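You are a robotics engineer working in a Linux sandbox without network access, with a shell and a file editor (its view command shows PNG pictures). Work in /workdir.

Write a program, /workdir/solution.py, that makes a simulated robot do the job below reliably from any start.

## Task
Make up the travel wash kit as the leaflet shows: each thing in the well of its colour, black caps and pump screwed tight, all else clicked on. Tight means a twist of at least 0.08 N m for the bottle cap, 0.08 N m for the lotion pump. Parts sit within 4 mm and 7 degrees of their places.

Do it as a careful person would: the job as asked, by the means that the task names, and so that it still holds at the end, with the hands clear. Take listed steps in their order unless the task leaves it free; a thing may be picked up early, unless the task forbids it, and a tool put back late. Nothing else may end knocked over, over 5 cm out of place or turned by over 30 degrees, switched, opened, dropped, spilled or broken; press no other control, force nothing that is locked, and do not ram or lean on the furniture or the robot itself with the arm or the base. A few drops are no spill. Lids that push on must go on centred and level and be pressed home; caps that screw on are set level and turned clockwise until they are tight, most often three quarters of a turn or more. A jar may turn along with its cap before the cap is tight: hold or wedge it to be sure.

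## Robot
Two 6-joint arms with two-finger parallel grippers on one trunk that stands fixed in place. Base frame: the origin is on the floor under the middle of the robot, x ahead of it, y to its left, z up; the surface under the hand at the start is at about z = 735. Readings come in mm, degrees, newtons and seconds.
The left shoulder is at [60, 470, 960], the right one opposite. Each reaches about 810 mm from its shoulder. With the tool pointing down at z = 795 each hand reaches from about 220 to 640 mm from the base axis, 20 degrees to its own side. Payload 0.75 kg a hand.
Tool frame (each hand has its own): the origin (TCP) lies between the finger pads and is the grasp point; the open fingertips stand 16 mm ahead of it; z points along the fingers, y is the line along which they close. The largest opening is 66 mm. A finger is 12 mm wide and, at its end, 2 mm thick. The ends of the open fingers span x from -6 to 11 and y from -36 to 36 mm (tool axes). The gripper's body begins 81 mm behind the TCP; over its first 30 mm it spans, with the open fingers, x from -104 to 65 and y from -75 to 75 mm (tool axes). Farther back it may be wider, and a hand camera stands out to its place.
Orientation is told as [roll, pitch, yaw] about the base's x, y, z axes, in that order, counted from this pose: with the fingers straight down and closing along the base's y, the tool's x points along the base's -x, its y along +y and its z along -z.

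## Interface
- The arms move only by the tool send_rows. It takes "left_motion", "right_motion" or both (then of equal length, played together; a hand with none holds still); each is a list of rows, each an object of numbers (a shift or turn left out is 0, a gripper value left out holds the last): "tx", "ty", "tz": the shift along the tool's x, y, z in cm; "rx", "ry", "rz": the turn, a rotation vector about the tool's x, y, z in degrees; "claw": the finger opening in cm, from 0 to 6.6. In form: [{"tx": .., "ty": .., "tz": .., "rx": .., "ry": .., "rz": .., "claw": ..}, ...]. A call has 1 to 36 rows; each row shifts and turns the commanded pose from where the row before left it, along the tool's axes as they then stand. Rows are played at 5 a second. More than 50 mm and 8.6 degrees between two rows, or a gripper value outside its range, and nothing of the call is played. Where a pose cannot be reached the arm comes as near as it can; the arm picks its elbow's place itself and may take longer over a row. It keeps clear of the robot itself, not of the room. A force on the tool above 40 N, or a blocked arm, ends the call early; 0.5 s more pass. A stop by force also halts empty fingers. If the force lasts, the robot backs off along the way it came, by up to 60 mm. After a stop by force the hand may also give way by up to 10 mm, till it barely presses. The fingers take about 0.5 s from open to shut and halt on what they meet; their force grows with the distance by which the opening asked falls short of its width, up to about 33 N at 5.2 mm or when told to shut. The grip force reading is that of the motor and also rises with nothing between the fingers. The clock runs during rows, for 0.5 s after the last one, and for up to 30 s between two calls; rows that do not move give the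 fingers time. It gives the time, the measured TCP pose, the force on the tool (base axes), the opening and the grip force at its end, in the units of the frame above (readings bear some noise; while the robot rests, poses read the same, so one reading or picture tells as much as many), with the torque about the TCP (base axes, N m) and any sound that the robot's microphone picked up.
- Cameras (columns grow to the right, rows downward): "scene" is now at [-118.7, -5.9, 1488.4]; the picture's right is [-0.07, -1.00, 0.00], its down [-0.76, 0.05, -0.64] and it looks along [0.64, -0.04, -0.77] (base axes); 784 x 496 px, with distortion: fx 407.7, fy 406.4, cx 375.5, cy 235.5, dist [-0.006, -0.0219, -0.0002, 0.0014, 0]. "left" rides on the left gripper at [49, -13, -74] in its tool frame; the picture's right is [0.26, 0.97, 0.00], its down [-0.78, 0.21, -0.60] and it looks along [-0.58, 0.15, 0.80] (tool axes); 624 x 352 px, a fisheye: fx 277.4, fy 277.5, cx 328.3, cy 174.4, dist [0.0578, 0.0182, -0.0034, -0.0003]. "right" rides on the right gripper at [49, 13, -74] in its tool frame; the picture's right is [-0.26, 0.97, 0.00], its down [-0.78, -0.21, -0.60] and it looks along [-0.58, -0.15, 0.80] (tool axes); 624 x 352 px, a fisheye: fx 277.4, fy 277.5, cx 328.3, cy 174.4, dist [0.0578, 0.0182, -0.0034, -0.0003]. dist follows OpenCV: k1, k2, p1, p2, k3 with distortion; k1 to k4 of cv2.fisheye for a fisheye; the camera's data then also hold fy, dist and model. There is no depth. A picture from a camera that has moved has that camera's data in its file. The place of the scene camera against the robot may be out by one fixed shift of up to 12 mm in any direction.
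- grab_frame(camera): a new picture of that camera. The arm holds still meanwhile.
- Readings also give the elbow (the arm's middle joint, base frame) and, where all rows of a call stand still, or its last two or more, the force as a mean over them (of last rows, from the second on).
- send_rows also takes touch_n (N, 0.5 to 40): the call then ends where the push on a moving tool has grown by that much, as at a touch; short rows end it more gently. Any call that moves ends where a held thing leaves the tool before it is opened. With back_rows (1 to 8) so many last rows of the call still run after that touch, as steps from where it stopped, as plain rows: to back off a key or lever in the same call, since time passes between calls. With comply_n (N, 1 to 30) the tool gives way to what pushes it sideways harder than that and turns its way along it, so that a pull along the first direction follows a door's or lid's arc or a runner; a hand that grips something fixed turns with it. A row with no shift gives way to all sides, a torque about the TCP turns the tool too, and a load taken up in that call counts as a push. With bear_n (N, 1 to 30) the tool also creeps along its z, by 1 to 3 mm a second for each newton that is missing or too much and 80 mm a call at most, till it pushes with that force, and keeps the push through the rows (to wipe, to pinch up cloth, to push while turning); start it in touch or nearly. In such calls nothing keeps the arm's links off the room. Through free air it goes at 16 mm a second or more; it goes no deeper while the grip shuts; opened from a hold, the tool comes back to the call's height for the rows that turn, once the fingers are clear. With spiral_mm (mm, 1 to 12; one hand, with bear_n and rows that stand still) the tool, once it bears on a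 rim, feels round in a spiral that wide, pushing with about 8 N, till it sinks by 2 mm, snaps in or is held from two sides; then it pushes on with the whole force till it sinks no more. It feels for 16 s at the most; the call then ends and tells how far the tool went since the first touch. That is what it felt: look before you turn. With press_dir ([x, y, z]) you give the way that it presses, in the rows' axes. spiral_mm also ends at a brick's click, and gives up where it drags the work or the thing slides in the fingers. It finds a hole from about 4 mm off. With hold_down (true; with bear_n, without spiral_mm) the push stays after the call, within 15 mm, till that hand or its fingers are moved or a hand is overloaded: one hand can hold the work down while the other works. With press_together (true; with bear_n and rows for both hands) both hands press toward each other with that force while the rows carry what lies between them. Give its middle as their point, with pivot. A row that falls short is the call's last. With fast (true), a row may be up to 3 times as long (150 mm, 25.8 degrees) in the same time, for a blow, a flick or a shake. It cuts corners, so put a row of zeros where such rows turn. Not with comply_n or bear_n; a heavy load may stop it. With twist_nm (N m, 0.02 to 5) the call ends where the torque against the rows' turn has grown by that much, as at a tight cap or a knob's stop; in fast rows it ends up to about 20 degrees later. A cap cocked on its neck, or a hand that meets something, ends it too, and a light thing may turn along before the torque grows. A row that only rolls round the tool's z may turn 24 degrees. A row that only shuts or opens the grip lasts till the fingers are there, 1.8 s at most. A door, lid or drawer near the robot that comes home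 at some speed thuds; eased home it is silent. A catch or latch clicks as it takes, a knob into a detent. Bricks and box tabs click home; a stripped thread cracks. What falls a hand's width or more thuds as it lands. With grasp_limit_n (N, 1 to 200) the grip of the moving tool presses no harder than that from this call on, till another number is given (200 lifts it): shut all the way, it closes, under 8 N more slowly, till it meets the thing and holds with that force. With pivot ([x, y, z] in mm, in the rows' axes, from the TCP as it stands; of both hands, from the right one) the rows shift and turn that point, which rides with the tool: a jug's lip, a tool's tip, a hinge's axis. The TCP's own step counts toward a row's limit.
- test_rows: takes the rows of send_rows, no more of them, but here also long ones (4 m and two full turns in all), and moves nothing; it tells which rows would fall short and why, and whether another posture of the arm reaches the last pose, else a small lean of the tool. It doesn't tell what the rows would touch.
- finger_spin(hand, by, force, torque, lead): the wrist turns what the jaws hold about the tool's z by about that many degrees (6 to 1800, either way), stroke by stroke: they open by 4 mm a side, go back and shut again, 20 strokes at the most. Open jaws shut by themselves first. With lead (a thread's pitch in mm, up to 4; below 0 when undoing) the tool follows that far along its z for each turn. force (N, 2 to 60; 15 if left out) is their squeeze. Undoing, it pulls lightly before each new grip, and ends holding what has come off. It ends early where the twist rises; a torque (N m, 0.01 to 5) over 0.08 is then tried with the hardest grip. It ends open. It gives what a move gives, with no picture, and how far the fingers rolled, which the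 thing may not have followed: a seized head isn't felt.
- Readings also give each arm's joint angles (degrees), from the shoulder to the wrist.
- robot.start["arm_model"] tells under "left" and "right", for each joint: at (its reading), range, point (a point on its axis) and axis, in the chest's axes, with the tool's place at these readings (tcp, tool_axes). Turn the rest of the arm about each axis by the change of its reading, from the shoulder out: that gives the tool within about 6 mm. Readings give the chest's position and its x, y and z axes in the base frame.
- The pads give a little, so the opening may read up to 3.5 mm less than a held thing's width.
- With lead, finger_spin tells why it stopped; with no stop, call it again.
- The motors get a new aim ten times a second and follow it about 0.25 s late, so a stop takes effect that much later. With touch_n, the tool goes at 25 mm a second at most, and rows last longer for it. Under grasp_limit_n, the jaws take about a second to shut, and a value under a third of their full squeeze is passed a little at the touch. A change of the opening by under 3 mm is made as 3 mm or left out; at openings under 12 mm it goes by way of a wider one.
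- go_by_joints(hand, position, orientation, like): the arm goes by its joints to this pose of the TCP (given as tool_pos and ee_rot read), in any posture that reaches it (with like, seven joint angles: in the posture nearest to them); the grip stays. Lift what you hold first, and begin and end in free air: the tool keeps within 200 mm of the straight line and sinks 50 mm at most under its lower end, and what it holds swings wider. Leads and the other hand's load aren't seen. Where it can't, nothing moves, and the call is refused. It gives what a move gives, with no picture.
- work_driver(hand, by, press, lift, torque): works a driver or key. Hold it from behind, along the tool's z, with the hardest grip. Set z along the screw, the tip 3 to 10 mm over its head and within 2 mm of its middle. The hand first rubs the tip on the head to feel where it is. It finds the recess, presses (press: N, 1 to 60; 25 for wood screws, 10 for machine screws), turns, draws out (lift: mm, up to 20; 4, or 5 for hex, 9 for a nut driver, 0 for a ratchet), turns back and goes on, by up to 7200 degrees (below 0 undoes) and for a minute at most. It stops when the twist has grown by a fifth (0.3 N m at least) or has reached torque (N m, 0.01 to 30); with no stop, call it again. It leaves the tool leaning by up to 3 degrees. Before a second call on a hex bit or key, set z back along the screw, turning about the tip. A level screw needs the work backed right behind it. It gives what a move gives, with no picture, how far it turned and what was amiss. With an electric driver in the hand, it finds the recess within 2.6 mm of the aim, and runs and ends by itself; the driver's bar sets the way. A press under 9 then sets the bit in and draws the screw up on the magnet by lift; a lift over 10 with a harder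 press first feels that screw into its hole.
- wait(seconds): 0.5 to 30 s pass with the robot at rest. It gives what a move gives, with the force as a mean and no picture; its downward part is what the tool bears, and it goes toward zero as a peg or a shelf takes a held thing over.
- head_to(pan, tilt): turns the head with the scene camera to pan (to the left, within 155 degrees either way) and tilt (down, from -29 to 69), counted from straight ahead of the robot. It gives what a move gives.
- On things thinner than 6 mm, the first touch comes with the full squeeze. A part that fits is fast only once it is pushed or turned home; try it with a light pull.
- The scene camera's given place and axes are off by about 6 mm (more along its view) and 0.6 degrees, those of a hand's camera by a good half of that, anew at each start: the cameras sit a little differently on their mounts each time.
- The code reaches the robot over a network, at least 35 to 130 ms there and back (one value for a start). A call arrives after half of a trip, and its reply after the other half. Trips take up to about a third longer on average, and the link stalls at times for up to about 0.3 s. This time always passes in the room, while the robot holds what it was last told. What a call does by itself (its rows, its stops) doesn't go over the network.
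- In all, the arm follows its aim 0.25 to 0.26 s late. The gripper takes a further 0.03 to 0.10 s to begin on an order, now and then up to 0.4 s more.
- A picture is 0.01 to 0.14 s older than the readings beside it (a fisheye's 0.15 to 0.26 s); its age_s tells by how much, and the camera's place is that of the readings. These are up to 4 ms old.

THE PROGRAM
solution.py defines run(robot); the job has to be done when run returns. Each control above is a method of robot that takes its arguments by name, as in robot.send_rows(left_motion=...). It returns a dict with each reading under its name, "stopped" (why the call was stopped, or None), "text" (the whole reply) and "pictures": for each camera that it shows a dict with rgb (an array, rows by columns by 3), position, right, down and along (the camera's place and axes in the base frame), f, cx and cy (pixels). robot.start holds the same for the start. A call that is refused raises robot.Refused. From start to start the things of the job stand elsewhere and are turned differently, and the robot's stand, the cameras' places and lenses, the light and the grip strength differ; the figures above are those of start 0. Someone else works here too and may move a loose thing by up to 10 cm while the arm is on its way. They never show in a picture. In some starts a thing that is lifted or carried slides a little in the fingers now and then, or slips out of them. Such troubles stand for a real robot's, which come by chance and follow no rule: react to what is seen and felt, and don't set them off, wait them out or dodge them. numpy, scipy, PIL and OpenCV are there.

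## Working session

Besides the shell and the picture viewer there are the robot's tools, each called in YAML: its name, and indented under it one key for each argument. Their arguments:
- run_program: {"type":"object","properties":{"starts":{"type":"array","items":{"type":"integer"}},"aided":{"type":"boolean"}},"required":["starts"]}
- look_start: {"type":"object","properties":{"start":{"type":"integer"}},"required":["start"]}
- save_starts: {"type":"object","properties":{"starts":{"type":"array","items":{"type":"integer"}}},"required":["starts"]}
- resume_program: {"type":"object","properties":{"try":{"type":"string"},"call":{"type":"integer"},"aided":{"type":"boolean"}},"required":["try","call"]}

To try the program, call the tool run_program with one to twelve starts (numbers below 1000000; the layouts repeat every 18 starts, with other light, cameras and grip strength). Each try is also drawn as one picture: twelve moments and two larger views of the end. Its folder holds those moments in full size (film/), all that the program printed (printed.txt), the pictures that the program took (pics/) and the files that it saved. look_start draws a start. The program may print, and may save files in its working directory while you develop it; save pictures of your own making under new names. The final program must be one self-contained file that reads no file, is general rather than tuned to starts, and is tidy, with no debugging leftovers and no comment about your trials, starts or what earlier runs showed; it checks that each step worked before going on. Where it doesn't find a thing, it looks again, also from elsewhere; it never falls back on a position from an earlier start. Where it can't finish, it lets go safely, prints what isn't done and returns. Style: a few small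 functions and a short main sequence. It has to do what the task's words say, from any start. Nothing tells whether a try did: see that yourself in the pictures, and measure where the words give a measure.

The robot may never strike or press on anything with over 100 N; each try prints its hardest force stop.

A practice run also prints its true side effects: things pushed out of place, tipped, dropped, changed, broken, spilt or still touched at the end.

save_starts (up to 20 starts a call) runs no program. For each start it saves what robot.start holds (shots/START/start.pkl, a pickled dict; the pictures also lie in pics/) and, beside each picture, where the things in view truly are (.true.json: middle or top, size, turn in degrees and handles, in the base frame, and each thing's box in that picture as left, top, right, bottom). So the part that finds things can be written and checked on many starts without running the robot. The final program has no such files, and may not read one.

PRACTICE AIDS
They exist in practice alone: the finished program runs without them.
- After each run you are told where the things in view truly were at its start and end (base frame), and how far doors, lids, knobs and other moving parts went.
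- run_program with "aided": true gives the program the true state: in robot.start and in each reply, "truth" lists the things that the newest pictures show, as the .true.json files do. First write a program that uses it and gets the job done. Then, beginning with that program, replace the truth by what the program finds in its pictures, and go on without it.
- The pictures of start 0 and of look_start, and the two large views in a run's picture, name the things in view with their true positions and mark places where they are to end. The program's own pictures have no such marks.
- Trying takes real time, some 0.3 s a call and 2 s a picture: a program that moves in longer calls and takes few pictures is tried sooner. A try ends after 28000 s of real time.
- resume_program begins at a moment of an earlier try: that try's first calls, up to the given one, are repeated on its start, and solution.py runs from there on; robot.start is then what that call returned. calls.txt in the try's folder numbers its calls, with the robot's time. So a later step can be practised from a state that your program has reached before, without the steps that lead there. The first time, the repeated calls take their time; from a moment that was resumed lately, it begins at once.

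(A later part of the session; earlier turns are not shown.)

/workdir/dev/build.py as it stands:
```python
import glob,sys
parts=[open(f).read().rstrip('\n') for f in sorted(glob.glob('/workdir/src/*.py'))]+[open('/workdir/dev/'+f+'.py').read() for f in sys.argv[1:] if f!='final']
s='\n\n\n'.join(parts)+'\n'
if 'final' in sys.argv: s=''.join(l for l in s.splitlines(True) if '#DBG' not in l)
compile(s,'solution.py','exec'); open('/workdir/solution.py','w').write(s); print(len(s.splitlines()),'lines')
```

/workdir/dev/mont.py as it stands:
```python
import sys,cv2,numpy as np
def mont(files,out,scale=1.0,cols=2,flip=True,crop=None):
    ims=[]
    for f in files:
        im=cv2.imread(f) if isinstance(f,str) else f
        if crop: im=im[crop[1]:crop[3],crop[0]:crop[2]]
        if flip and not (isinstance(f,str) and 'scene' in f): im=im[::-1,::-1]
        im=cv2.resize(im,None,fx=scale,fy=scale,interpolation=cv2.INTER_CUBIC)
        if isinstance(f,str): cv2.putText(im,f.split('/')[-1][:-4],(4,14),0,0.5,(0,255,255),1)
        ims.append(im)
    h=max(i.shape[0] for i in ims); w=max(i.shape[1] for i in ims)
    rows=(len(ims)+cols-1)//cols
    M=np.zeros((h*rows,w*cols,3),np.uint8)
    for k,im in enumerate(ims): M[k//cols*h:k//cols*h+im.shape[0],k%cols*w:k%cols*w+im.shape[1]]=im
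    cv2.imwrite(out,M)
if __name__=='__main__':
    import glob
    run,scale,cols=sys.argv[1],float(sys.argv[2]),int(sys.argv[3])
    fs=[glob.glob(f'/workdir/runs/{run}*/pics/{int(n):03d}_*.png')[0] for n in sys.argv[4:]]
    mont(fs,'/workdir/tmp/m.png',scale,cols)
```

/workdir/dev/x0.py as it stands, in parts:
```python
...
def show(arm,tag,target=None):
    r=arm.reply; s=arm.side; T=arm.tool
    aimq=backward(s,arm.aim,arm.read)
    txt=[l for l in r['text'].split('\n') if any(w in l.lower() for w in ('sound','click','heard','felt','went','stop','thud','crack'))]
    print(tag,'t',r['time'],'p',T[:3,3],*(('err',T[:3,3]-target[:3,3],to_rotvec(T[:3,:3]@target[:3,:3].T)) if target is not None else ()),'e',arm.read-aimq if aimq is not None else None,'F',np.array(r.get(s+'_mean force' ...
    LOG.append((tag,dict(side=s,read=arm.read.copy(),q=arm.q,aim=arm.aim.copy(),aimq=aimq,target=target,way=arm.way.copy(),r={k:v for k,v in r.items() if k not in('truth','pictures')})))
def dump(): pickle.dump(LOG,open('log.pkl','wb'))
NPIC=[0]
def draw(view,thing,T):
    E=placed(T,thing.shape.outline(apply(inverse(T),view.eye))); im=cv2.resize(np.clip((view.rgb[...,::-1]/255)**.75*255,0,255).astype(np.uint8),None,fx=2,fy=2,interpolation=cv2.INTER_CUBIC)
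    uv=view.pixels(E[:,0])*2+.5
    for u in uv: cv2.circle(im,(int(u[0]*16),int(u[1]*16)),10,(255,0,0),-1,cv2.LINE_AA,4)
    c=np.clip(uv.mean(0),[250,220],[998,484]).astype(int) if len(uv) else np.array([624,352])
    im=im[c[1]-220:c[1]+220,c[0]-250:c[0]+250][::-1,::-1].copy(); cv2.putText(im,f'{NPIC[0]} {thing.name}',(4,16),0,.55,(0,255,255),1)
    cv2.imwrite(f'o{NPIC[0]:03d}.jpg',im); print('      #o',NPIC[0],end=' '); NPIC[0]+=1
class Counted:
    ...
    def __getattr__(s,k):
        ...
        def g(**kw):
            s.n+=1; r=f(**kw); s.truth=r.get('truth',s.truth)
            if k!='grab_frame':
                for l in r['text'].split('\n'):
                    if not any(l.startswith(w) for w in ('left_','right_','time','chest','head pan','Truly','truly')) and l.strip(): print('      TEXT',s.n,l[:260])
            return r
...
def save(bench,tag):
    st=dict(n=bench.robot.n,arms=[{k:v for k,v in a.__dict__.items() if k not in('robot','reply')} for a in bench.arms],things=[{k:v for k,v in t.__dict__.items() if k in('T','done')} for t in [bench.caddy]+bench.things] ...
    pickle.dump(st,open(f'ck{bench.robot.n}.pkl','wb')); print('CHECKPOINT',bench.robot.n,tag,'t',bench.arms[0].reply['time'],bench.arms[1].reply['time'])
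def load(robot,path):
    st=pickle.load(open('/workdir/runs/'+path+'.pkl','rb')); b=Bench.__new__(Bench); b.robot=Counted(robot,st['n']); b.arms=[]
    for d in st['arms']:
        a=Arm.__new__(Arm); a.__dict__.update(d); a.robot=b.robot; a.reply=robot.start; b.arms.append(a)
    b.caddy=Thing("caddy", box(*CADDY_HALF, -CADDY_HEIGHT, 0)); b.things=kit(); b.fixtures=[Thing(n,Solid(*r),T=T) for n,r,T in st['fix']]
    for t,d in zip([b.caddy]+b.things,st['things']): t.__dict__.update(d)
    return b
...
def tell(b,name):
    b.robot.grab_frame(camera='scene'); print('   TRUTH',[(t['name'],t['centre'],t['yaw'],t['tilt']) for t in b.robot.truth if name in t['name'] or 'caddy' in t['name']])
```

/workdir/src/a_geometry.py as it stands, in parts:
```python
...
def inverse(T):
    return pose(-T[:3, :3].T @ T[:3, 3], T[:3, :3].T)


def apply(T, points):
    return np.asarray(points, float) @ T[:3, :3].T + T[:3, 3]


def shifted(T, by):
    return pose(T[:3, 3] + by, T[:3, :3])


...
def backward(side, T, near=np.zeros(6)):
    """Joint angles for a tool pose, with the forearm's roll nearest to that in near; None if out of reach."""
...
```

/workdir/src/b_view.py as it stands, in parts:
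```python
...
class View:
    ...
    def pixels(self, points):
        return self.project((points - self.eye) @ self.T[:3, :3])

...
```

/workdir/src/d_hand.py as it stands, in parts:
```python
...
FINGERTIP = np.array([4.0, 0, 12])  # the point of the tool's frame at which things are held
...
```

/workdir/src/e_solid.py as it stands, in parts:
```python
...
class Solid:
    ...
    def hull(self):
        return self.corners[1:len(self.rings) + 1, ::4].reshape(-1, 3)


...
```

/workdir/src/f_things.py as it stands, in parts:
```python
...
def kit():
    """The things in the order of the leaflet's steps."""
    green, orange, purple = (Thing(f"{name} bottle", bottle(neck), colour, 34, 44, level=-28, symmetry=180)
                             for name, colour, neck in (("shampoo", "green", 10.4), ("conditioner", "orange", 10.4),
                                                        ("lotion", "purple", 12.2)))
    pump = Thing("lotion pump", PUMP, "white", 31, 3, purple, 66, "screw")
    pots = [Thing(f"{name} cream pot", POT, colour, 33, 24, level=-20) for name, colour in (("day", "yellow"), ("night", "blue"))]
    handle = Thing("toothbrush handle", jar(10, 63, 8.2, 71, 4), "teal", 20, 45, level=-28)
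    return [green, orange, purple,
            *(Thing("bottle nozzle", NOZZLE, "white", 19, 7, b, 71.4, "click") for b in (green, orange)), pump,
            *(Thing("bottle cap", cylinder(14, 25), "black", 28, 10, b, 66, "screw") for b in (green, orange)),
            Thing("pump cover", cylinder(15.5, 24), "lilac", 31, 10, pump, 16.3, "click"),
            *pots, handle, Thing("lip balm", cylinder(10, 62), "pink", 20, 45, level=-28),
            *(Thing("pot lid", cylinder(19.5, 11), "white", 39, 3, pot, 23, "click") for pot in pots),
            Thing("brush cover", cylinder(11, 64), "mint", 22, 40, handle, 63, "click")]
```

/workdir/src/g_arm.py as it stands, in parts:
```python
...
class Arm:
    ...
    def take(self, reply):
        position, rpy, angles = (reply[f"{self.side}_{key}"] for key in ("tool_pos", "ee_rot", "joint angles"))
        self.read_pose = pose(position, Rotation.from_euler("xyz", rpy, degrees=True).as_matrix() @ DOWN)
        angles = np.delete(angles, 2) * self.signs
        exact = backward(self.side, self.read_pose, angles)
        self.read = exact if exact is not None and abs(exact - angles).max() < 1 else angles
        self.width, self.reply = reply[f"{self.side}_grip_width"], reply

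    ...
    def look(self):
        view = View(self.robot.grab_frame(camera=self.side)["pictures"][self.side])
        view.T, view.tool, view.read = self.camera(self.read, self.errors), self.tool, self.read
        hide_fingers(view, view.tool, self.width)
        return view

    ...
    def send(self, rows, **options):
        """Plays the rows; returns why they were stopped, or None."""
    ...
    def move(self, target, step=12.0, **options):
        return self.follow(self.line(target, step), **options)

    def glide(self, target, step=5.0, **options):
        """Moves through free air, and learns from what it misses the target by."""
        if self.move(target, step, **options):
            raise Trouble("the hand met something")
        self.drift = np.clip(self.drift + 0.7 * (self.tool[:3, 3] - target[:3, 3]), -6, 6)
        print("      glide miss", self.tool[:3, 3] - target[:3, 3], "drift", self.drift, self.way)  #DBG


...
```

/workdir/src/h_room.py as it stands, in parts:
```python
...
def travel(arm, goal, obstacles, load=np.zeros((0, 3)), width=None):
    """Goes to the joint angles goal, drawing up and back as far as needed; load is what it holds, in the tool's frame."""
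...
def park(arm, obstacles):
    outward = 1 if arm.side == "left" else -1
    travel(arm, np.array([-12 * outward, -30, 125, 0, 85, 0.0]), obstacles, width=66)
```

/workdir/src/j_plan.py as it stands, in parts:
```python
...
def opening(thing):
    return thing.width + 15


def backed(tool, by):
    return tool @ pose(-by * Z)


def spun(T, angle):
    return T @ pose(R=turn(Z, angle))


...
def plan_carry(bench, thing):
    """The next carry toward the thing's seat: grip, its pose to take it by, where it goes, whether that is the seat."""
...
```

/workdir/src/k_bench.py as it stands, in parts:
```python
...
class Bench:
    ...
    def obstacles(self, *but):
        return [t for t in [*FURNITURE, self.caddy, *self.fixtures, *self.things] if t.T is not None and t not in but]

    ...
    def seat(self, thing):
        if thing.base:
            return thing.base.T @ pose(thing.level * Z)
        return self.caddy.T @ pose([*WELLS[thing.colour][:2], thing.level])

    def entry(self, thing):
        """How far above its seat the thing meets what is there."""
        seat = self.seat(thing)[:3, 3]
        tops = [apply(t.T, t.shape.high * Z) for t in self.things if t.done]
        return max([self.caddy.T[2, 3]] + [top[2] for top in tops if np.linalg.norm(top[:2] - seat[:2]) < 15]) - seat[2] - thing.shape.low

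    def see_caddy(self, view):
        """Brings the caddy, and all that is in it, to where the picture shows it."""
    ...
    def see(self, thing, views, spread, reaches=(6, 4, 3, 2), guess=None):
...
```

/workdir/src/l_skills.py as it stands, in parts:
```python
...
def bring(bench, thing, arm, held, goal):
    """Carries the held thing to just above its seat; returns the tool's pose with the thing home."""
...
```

```bash
cd /workdir && sed -i 's/34, 44, level=-28, symmetry=180/34, 44, level=-26.5, symmetry=180/' src/f_things.py && sed -i "s/if not any(l.startswith(w) for w in ('left_','right_','time','chest','head pan','Truly','truly')) and l.strip():/if not any(l.startswith(w) for w in ('left_','right_','time','chest','head pan','Truly','truly')) and l.strip() and 'joints allow' not in l:/" dev/x0.py && cat >> dev/x0.py <<'E'
def fetch(b,th):
    while True:
        grip,T,goal,final=plan_carry(b,th); a=grip.arm
        for o in b.arms:
            if o is not a and abs(o.read[1]+30)>3: park(o,b.obstacles())
        held=take(b,th,grip,T)
        if final: return a,held,goal
        tool=goal@inverse(held); travel(a,backward(a.side,shifted(tool,30*Z)),b.obstacles(th),apply(held,th.shape.hull()))
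        a.glide(shifted(tool,12*Z)); a.move(shifted(tool,-2*Z),3); show(a,'put',tool); th.T=a.tool@held
        a.send([{'claw':opening(th)/10},{},{}]); a.move(backed(a.tool,60))
def snap(a,tag=''):
    v=a.look(); im=cv2.resize(np.clip((v.rgb[...,::-1]/255)**.75*255,0,255).astype(np.uint8),None,fx=2,fy=2,interpolation=cv2.INTER_CUBIC)
    c=np.clip(v.pixels(apply(a.tool,FINGERTIP))*2,[250,220],[998,484]).astype(int)
    im=im[c[1]-220:c[1]+220,c[0]-250:c[0]+250][::-1,::-1].copy(); cv2.putText(im,f'{NPIC[0]} {tag}',(4,16),0,.55,(0,255,255),1)
    cv2.imwrite(f'o{NPIC[0]:03d}.jpg',im); print('      #o',NPIC[0],tag); NPIC[0]+=1; return v
E
cat > dev/om.py <<'E'
import sys,glob; sys.path.insert(0,'/workdir/dev')
from mont import mont
import cv2
run=glob.glob(f'/workdir/runs/{sys.argv[1]}*')[0]
ns=[]
for a in sys.argv[4:]:
    ns+=list(range(int(a.split('-')[0]),int(a.split('-')[-1])+1))
mont([cv2.imread(f'{run}/o{n:03d}.jpg') for n in ns],'/workdir/tmp/m.png',float(sys.argv[2]),int(sys.argv[3]),flip=False)
E
cat > dev/x5.py <<'E'
def run(robot):
    b=load(robot,'010_start0/ck165')
    for t in b.things[:3]: t.T=spun(b.seat(t),0)
    try:
      for th in b.things[3:5]:
        save(b,th.name)
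        a,held,goal=fetch(b,th)
        home,held=bring(b,th,a,held,goal); save(b,'hover'); e=b.entry(th); print('entry',e)
        show(a,'hover',home)
        if th is b.things[3]:
          for h in (e-3,0,-4,-8,-14,-20,-26):
            T=shifted(home,h*Z); a.move(T,3,rest=3); show(a,f'down {h:.0f}',home)
        else:
          for n in (8,20):
            a.send([{}]*3,bear_n=n,spiral_mm=3,press_dir=(a.tool[:3,:3].T@-Z).tolist()); show(a,f'spiral {n}',home); print(a.reply['text'])
          a.aim=a.read_pose
        snap(a,'pressed')
        a.send([{'claw':opening(th)/10},{},{}]); show(a,'open',home); a.move(backed(a.tool,40),rest=2); th.done=True; th.T=b.seat(th)
        v=a.look(); b.see_caddy(v); b.see(th,[v],(2,2,4,2,2,0)); print('on base',(inverse(th.base.T)@th.T)[:3,3]); tell(b,th.name)
      save(b,'end')
    finally: dump()
E
python3 dev/build.py x0 x5
```

```text
1111 lines
```

resume_program:
  try: "010_start0"
  call: 165
  aided: true

```text
start 0: the program ran to its end; ended at 344 s after 57 calls; force stops 0; side effects: none; picture: runs/011_start0/film.png
truly, at the start (base frame, mm): wash kit caddy middle [459.0, -71.0, 751.0], turned -89.0 degrees; shampoo bottle middle [376.0, 338.0, 774.0], turned 157.0 degrees; conditioner bottle middle [396.0, 172.0, 774.0], turned -65.0 degrees; lotion bottle middle [341.0, -44.0, 774.0], turned -143.0 degrees; day cream pot middle [336.0, -131.0, 750.0], turned 9.0 degrees; night cream pot middle [274.0, -157.0, 750.0], turned 88.0 degrees; toothbrush handle middle [251.0, -304.0, 770.0], turned -58.0 degrees; lip balm middle [265.0, -1.0, 766.0], turned 93.0 degrees; bottle nozzle middle [348.0, 114.0, 743.0], turned -118.0 degrees; bottle cap middle [531.0, 309.0, 747.0], turned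 20.0 degrees; bottle nozzle middle [411.0, 96.0, 743.0], turned 122.0 degrees; bottle cap middle [335.0, 167.0, 747.0], turned -128.0 degrees; pot lid middle [296.0, 273.0, 740.0], turned 49.0 degrees; pot lid middle [575.0, 207.0, 740.0], turned 82.0 degrees; lotion pump middle [298.0, -332.0, 750.0], turned -87.0 degrees; pump cover middle [404.0, -314.0, 747.0], turned -77.0 degrees
truly, at the end (base frame, mm): wash kit caddy middle [459.0, -71.0, 751.0], turned -89.0 degrees; shampoo bottle middle [492.0, -4.0, 780.0], turned 91.0 degrees; conditioner bottle middle [493.0, -70.0, 780.0], turned -89.0 degrees; lotion bottle middle [495.0, -137.0, 780.0], turned -88.0 degrees; day cream pot middle [336.0, -131.0, 750.0], turned 9.0 degrees; night cream pot middle [274.0, -157.0, 750.0], turned 88.0 degrees; toothbrush handle middle [251.0, -304.0, 770.0], turned -58.0 degrees; lip balm middle [265.0, -1.0, 766.0], turned 93.0 degrees; bottle nozzle middle [541.0, -17.0, 744.0], turned -167.0 degrees; bottle cap middle [531.0, 309.0, 747.0], turned 20.0 degrees; bottle nozzle middle [492.0, -70.0, 820.0], turned 95.0 degrees; bottle cap middle [335.0, 167.0, 747.0], turned -128.0 degrees; pot lid middle [296.0, 273.0, 740.0], turned 49.0 degrees; pot lid middle [575.0, 207.0, 740.0], turned 82.0 degrees; lotion pump middle [298.0, -332.0, 750.0], turned -87.0 degrees; pump cover middle [404.0, -314.0, 747.0], turned -77.0 degrees
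est position: [-0.2, 0.2, 959.9]
chest axes: [[1.0, 0.0, 0.0002], [0.0, 1.0, -0.0001], [-0.0002, 0.0001, 1.0]]
head pan, tilt: [-3.8, 50.0]
      TEXT 217 the right tool went since the first touch: [2.7, -1.2, -2.0]
      TEXT 217 heard: snap
      TEXT 217 stopped in row 3 (right hand): it sank and bears again, or is held from two sides; the commanded pose is now the measured one
spiral 20 t 340.2 p [499.76 -78.2  838.03] err [ 2.32 -5.48  0.37] [ 2.28 -2.09  0.19] e [0. 0. 0. 0. 0. 0.] F [-1.58  2.62 11.67] M [ 0.16 -0.26 -0.03] w 17.7 33.0 stopped in row 3 (right hand): it sank and bears again, or is held from two sides; the commanded pose is now the measured one the right tool went since the first touch: [2.7, -1.2, -2.0] heard: snap stopped in row 3 (right hand): it sank and bears again, or is held from two sides; the commanded pose is now the measured one
time: 340.2
left_tool_pos: [250.9, 431.0, 1021.9]
left_ee_rot: [0.4, 1.9, -9.2]
left_contact_force: [0.2, -0.4, 0.9]
left_mean force: [5.79, -2.13, 0.87]
left_moment: [-0.04, 0.03, -0.01]
left_grip_width: 66.0
left_grip_force: 0.0
left_joint angles: [11.8, -29.7, 0.0, 125.2, -0.3, 86.5, 2.6]
left_elbow: [-35.0, 490.1, 1250.1]
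right_tool_pos: [495.7, -81.3, 833.6]
right_ee_rot: [1.0, -31.6, 44.2]
right_contact_force: [-1.8, -0.6, 2.6]
right_mean force: [-1.58, 2.62, 11.67]
right_moment: [0.16, -0.26, -0.03]
right_grip_width: 17.7
right_grip_force: 33.0
right_joint angles: [40.8, 36.6, 0.0, 85.9, 6.3, 26.2, -8.6]
right_elbow: [232.0, -322.0, 1165.0]
right joints allow a turn about the tool's z of: [180.0, -160.0]
the right tool went since the first touch: [2.7, -1.2, -2.0]
chest position: [-0.1, 0.1, 959.9]
chest axes: [[1.0, 0.0, 0.0002], [0.0, 1.0, 0.0], [-0.0002, 0.0, 1.0]]
head pan, tilt: [-3.8, 50.0]
heard: snap
stopped in row 3 (right hand): it sank and bears again, or is held from two sides; the commanded pose is now the measured one
      #o 22 pressed
open t 341.7 p [499.56 -78.19 837.92] err [ 2.11 -5.47  0.26] [ 2.21 -2.02  0.19] e [ 0.02  0.02 -0.05 -0.06  0.13  0.07] F [ 2.27  2.21 -0.65] M [ 0.09 -0.18 -0.01] w 33.8 0.0 
      caddy [-0.11 -0.12  0.09] [-0.06  0.04 -0.03] 0.98 50
      see bottle nozzle [-2.   -1.53  3.38] [ 0.42 -4.43  0.01] 0.65 69
      #o 23 on base [ 1.5  -2.03 74.77]
   TRUTH [('wash kit caddy', [459.0, -71.0, 751.0], -89.0, 0), ('bottle nozzle', [541.0, -17.0, 744.0], -167.0, 67), ('bottle nozzle', [492.0, -70.0, 820.0], 95.0, 5)]
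CHECKPOINT 222 end t 238.5 343.9
```

```bash
cd /workdir && grep -v -E "^(left_|right_|time:|chest|head)" runs/011_start0/printed.txt | cut -c1-300 | head -75; python3 dev/om.py 011 0.62 6 0-23
```

```text
CHECKPOINT 165 bottle nozzle t 238.5 238.5
  plan bottle nozzle 3.4 right 28 0 62 43 [497.16  -4.65 812.6 ] True
   travel right share 0.15 spare 10.4 needed 22.7 rows 14
      see bottle nozzle [ 0.87 -1.07  3.35] [ 0.06 -0.07  0.  ] 0.68 86
      #o 0       glide miss [ 0.07 -1.97 -1.26] drift [ 0.05 -1.38 -0.88] [-1.  1. -1. -1.  1. -1.]
      see bottle nozzle [ 0.4   0.51 -1.97] [ 0.06 -0.06  0.  ] 0.57 144
      #o 1       glide miss [0.57 1.54 0.81] drift [ 0.45 -0.3  -0.31] [ 1.  1. -1. -1.  1.  1.]
      see bottle nozzle [-0.11 -0.07  0.28] [-0.21  0.13 -0.  ] 0.6 228
      #o 2       glide miss [-0.82  0.66  0.48] drift [-0.13  0.16  0.03] [ 1.  1. -1. -1.  1.  1.]
   gripped t 251.0 p [352.2  111.08 764.1 ] err [-0.33  1.06  0.99] [ 0.   -0.31 -0.02] e [-0.04  0.41  0.49 -0.37  0.12  0.25] F [ -7.51 -16.05   3.39] M [ 0.3 -0.1  0. ] w 17.6 32.6 
      see bottle nozzle [-1.4  -0.24  1.43] [-1.33  0.6  -0.  ] 0.87 86
      #o 3    travel right share 0 spare 3.3 needed 25.0 rows 7
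      see bottle nozzle [-0.39 -0.32  0.37] [ 0.34  0.31 -0.  ] 0.73 72
      #o 4       caddy [-0.01 -0.68 -0.1 ] [-0.06  0.04 -0.01] 1.0 23
      see shampoo bottle [-0.38 -1.22 -0.54] [-0.22  0.47  0.2 ] 0.86 124
      #o 5       glide miss [-0.26 -0.3  -1.08] drift [-0.18 -0.21 -0.76] [-1.  1.  1. -1. -1. -1.]
      see bottle nozzle [ 0.59  0.35 -0.84] [ 0.3   0.57 -0.01] 0.8 80
      #o 6       caddy [-0.37 -1.28 -0.28] [-0.11  0.08 -0.04] 1.0 24
      see shampoo bottle [-0.68 -0.46 -0.53] [0.05 0.38 0.16] 0.76 111
      #o 7       glide miss [ 0.63 -0.3  -0.19] drift [ 0.26 -0.43 -0.89] [-1.  1.  1.  1. -1. -1.]
      see bottle nozzle [-0.75 -0.37  0.68] [-1.1   0.14  0.01] 0.6 59
      #o 8       caddy [ 0.23 -0.64 -0.07] [-0.18  0.15 -0.  ] 1.0 28
      see shampoo bottle [ 0.85  0.27 -0.52] [-0.44  0.29  0.03] 0.76 83
      #o 9       glide miss [0.32 1.85 3.93] drift [0.48 0.87 1.86] [-1.  1.  1.  1. -1. -1.]
CHECKPOINT 184 hover t 238.5 262.2
entry 6.598856670208079
hover t 262.2 p [498.6   -3.9  848.32] err [ 0.31  2.02 11.53] [ 0.42 -0.36  0.13] e [ 0.17  0.13 -0.12 -0.06  0.07  0.01] F [3.2 4.6 8. ] M [-0.24  0.13  0.02] w 17.6 33.3 
down 4 t 264.2 p [500.09  -2.95 847.61] err [ 1.8   2.97 10.81] [ 1.26 -0.93 -0.07] e [ 0.21 -0.24 -0.28  0.23 -0.39  0.01] F [ 5.21  6.97 12.12] M [-0.02  0.15  0.02] w 17.7 32.8 
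down 0 t 266.5 p [500.38  -2.94 847.81] err [ 2.09  2.98 11.01] [ 1.14 -1.05  0.03] e [ 0.22 -0.51  0.24  0.1  -0.13  0.23] F [-8.4  -7.87  6.82] M [ 0.2  -0.04 -0.01] w 17.7 33.0 
down -4 t 269.1 p [501.36  -1.65 847.44] err [ 3.07  4.26 10.65] [ 1.38 -1.52  0.23] e [ 0.26 -0.73  0.1  -0.04 -0.28  0.12] F [-1.63 -0.65 12.79] M [-0.23  0.24 -0.01] w 17.7 32.9 
down -8 t 272.3 p [501.38  -1.38 847.47] err [ 3.09  4.54 10.67] [ 1.64 -1.54  0.32] e [ 0.21 -1.16 -0.59  0.02 -0.13 -0.21] F [-6.47 -5.67 14.19] M [ 0.21 -0.31 -0.01] w 17.7 32.7 
down -14 t 275.7 p [501.96  -1.19 847.81] err [ 3.66  4.73 11.01] [ 2.06 -1.82 -0.03] e [ 0.22 -1.85 -0.37  0.13 -0.15 -0.01] F [-11.39 -11.4   17.56] M [ 0.21 -0.01  0.05] w 17.7 33.0 
down -20 t 279.7 p [502.64  -0.03 847.57] err [ 4.34  5.89 10.77] [ 2.63 -2.38  0.07] e [ 0.24 -2.49 -0.01  0.12 -0.67 -0.06] F [-5.62 -4.27 21.41] M [-0.19  0.22 -0.04] w 17.7 32.8 
down -26 t 284.5 p [506.19   3.07 846.9 ] err [ 7.89  8.98 10.1 ] [ 2.89 -2.98  0.02] e [ 0.27 -2.26 -0.54 -0.31 -0.18  0.21] F [-13.95 -14.81  20.09] M [ 0.14 -0.22 -0.01] w 17.7 32.9 
      #o 10 pressed
open t 286.0 p [502.71  -0.92 823.91] err [  4.42   4.99 -12.89] [ 1.37 -1.39 -0.03] e [ 0.23 -0.34 -0.39 -0.1  -0.06  0.1 ] F [-5.56 -5.27 11.84] M [0.01 0.04 0.  ] w 33.9 0.4 
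      caddy [ 0.37 -0.14 -0.85] [-0.03  0.08 -0.25] 0.97 35
      see bottle nozzle [-3.89 -3.62  2.98] [ 2.   -1.83 -0.01] 0.53 61
      #o 11 on base [-0.   0.  71.4]
   TRUTH [('wash kit caddy', [459.0, -71.0, 751.0], -89.0, 0), ('bottle nozzle', [541.0, -17.0, 744.0], -167.0, 67), ('bottle nozzle', [411.0, 96.0, 743.0], 122.0, 0)]
CHECKPOINT 196 bottle nozzle t 238.5 288.1
  plan bottle nozzle 3.8 right 28 0 62 43 [498.86 -70.63 812.68] True
   travel right share 0.15 spare 13.8 needed 16.5 rows 8
      see bottle nozzle [ 0.98 -1.84  2.4 ] [ 0.02 -0.01  0.  ] 0.65 82
      #o 12       glide miss [-0.13 -0.49 -1.53] drift [-0.09 -0.34 -1.07] [-1.  1. -1.  1. -1. -1.]
      see bottle nozzle [ 0.19  0.22 -0.38] [0.01 0.01 0.  ] 0.65 166
      #o 13       glide miss [1.05 0.6  0.63] drift [ 0.65  0.08 -0.63] [ 1.  1. -1. -1.  1.  1.]
      see bottle nozzle [-0.04  0.06 -0.1 ] [-0.11  0.08  0.  ] 0.65 249
      #o 14       glide miss [-0.34  0.75  0.24] drift [ 0.41  0.6  -0.46] [ 1.  1. -1. -1.  1.  1.]
   gripped t 299.4 p [415.02  92.96 763.61] err [-0.65  1.35  0.24] [0.12 0.08 0.15] e [-0.14  0.76  0.01  0.41  0.38 -0.39] F [-10.88 -17.3    3.39] M [ 0.32 -0.15 -0.04] w 17.6 32.5 
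      see bottle nozzle [-1.43  1.11  1.09] [-0.85  0.91 -0.01] 0.82 81
      #o 15    travel right share 0.15 spare 9.0 needed 25.0 rows 10
      see bottle nozzle [ 0.87  0.51 -1.  ] [-1.22 -0.34 -0.01] 0.8 78
      #o 16       caddy [ 0.35  0.05 -0.03] [-0.08  0.13 -0.15] 1.0 28
      see conditioner bottle [-0.34  0.54 -0.26] [0.03 0.17 0.2 ] 0.89 123
      #o 17       glide miss [0.48 0.36 0.72] drift [0.34 0.25 0.5 ] [-1.  1.  1.  1. -1. -1.]
      see bottle nozzle [ 0.28  0.26 -0.3 ] [ 0.49  0.32 -0.  ] 0.78 77
      #o 18       caddy [-0.2   0.26  0.12] [-0.2   0.09 -0.33] 1.0 41
      see conditioner bottle [-0.42  0.14 -0.45] [-0.06  0.16 -0.16] 0.85 124
      #o 19       glide miss [-0.42 -0.96 -0.39] drift [ 0.04 -0.42  0.23] [ 1.  1.  1. -1. -1.  1.]
      see bottle nozzle [-0.58 -0.5   0.51] [-1.3  -0.36  0.01] 0.66 65
      #o 20       caddy [-0.25 -0.25 -0.03] [-0.14  0.02 -0.4 ] 0.98 65
      see conditioner bottle [ 0.62  0.49 -0.55] [ 0.1   0.08 -0.23] 0.82 93
      #o 21       glide miss [ 1.71 -0.1   2.47] drift [ 1.24 -0.49  1.96] [-1.  1.  1.  1. -1. -1.]
CHECKPOINT 215 hover t 238.5 311.4
entry 6.599961257620066
hover t 311.4 p [499.16 -72.65 847.73] err [ 1.72  0.07 10.07] [ 0.35 -0.35  0.1 ] e [-0.06  0.02 -0.05  0.25  0.11 -0.46] F [2.2 2.1 6.3] M [-0.24  0.16  0.06] w 17.6 32.6 
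      TEXT 216 the right tool went since the first touch: [-2.8, -4.9, -7.5]
spiral 8 t 328.8 p [497.27 -77.42 840.43] err [-0.17 -4.7   2.77] [ 1.29 -1.25  0.12] e [-0.38 -0.45  2.98  1.38 -3.7  -1.83] F [-0.07  0.79 11.21] M [0.06 0.09 0.04] w 17.8 32.9  the right tool went since the first touch: [-2.8, -4.9, -7.5]
right joints allow a turn about the tool's z of: [180.0, -170.0]
the right tool went since the first touch: [-2.8, -4.9, -7.5]
      TEXT 217 the right tool went since the first touch: [2.7, -1.2, -2.0]
      TEXT 217 heard: snap
      TEXT 217 stopped in row 3 (right hand): it sank and bears again, or is held from two sides; the commanded pose is now the measured one
spiral 20 t 340.2 p [499.76 -78.2  838.03] err [ 2.32 -5.48  0.37] [ 2.28 -2.09  0.19] e [0. 0. 0. 0. 0. 0.] F [-1.58  2.62 11.67] M [ 0.16 -0.26 -0.03] w 17.7 33.0 stopped in row 3 (right hand): it sank and bears again, or is held from two sides; the commanded pose is now the measured one the right
```

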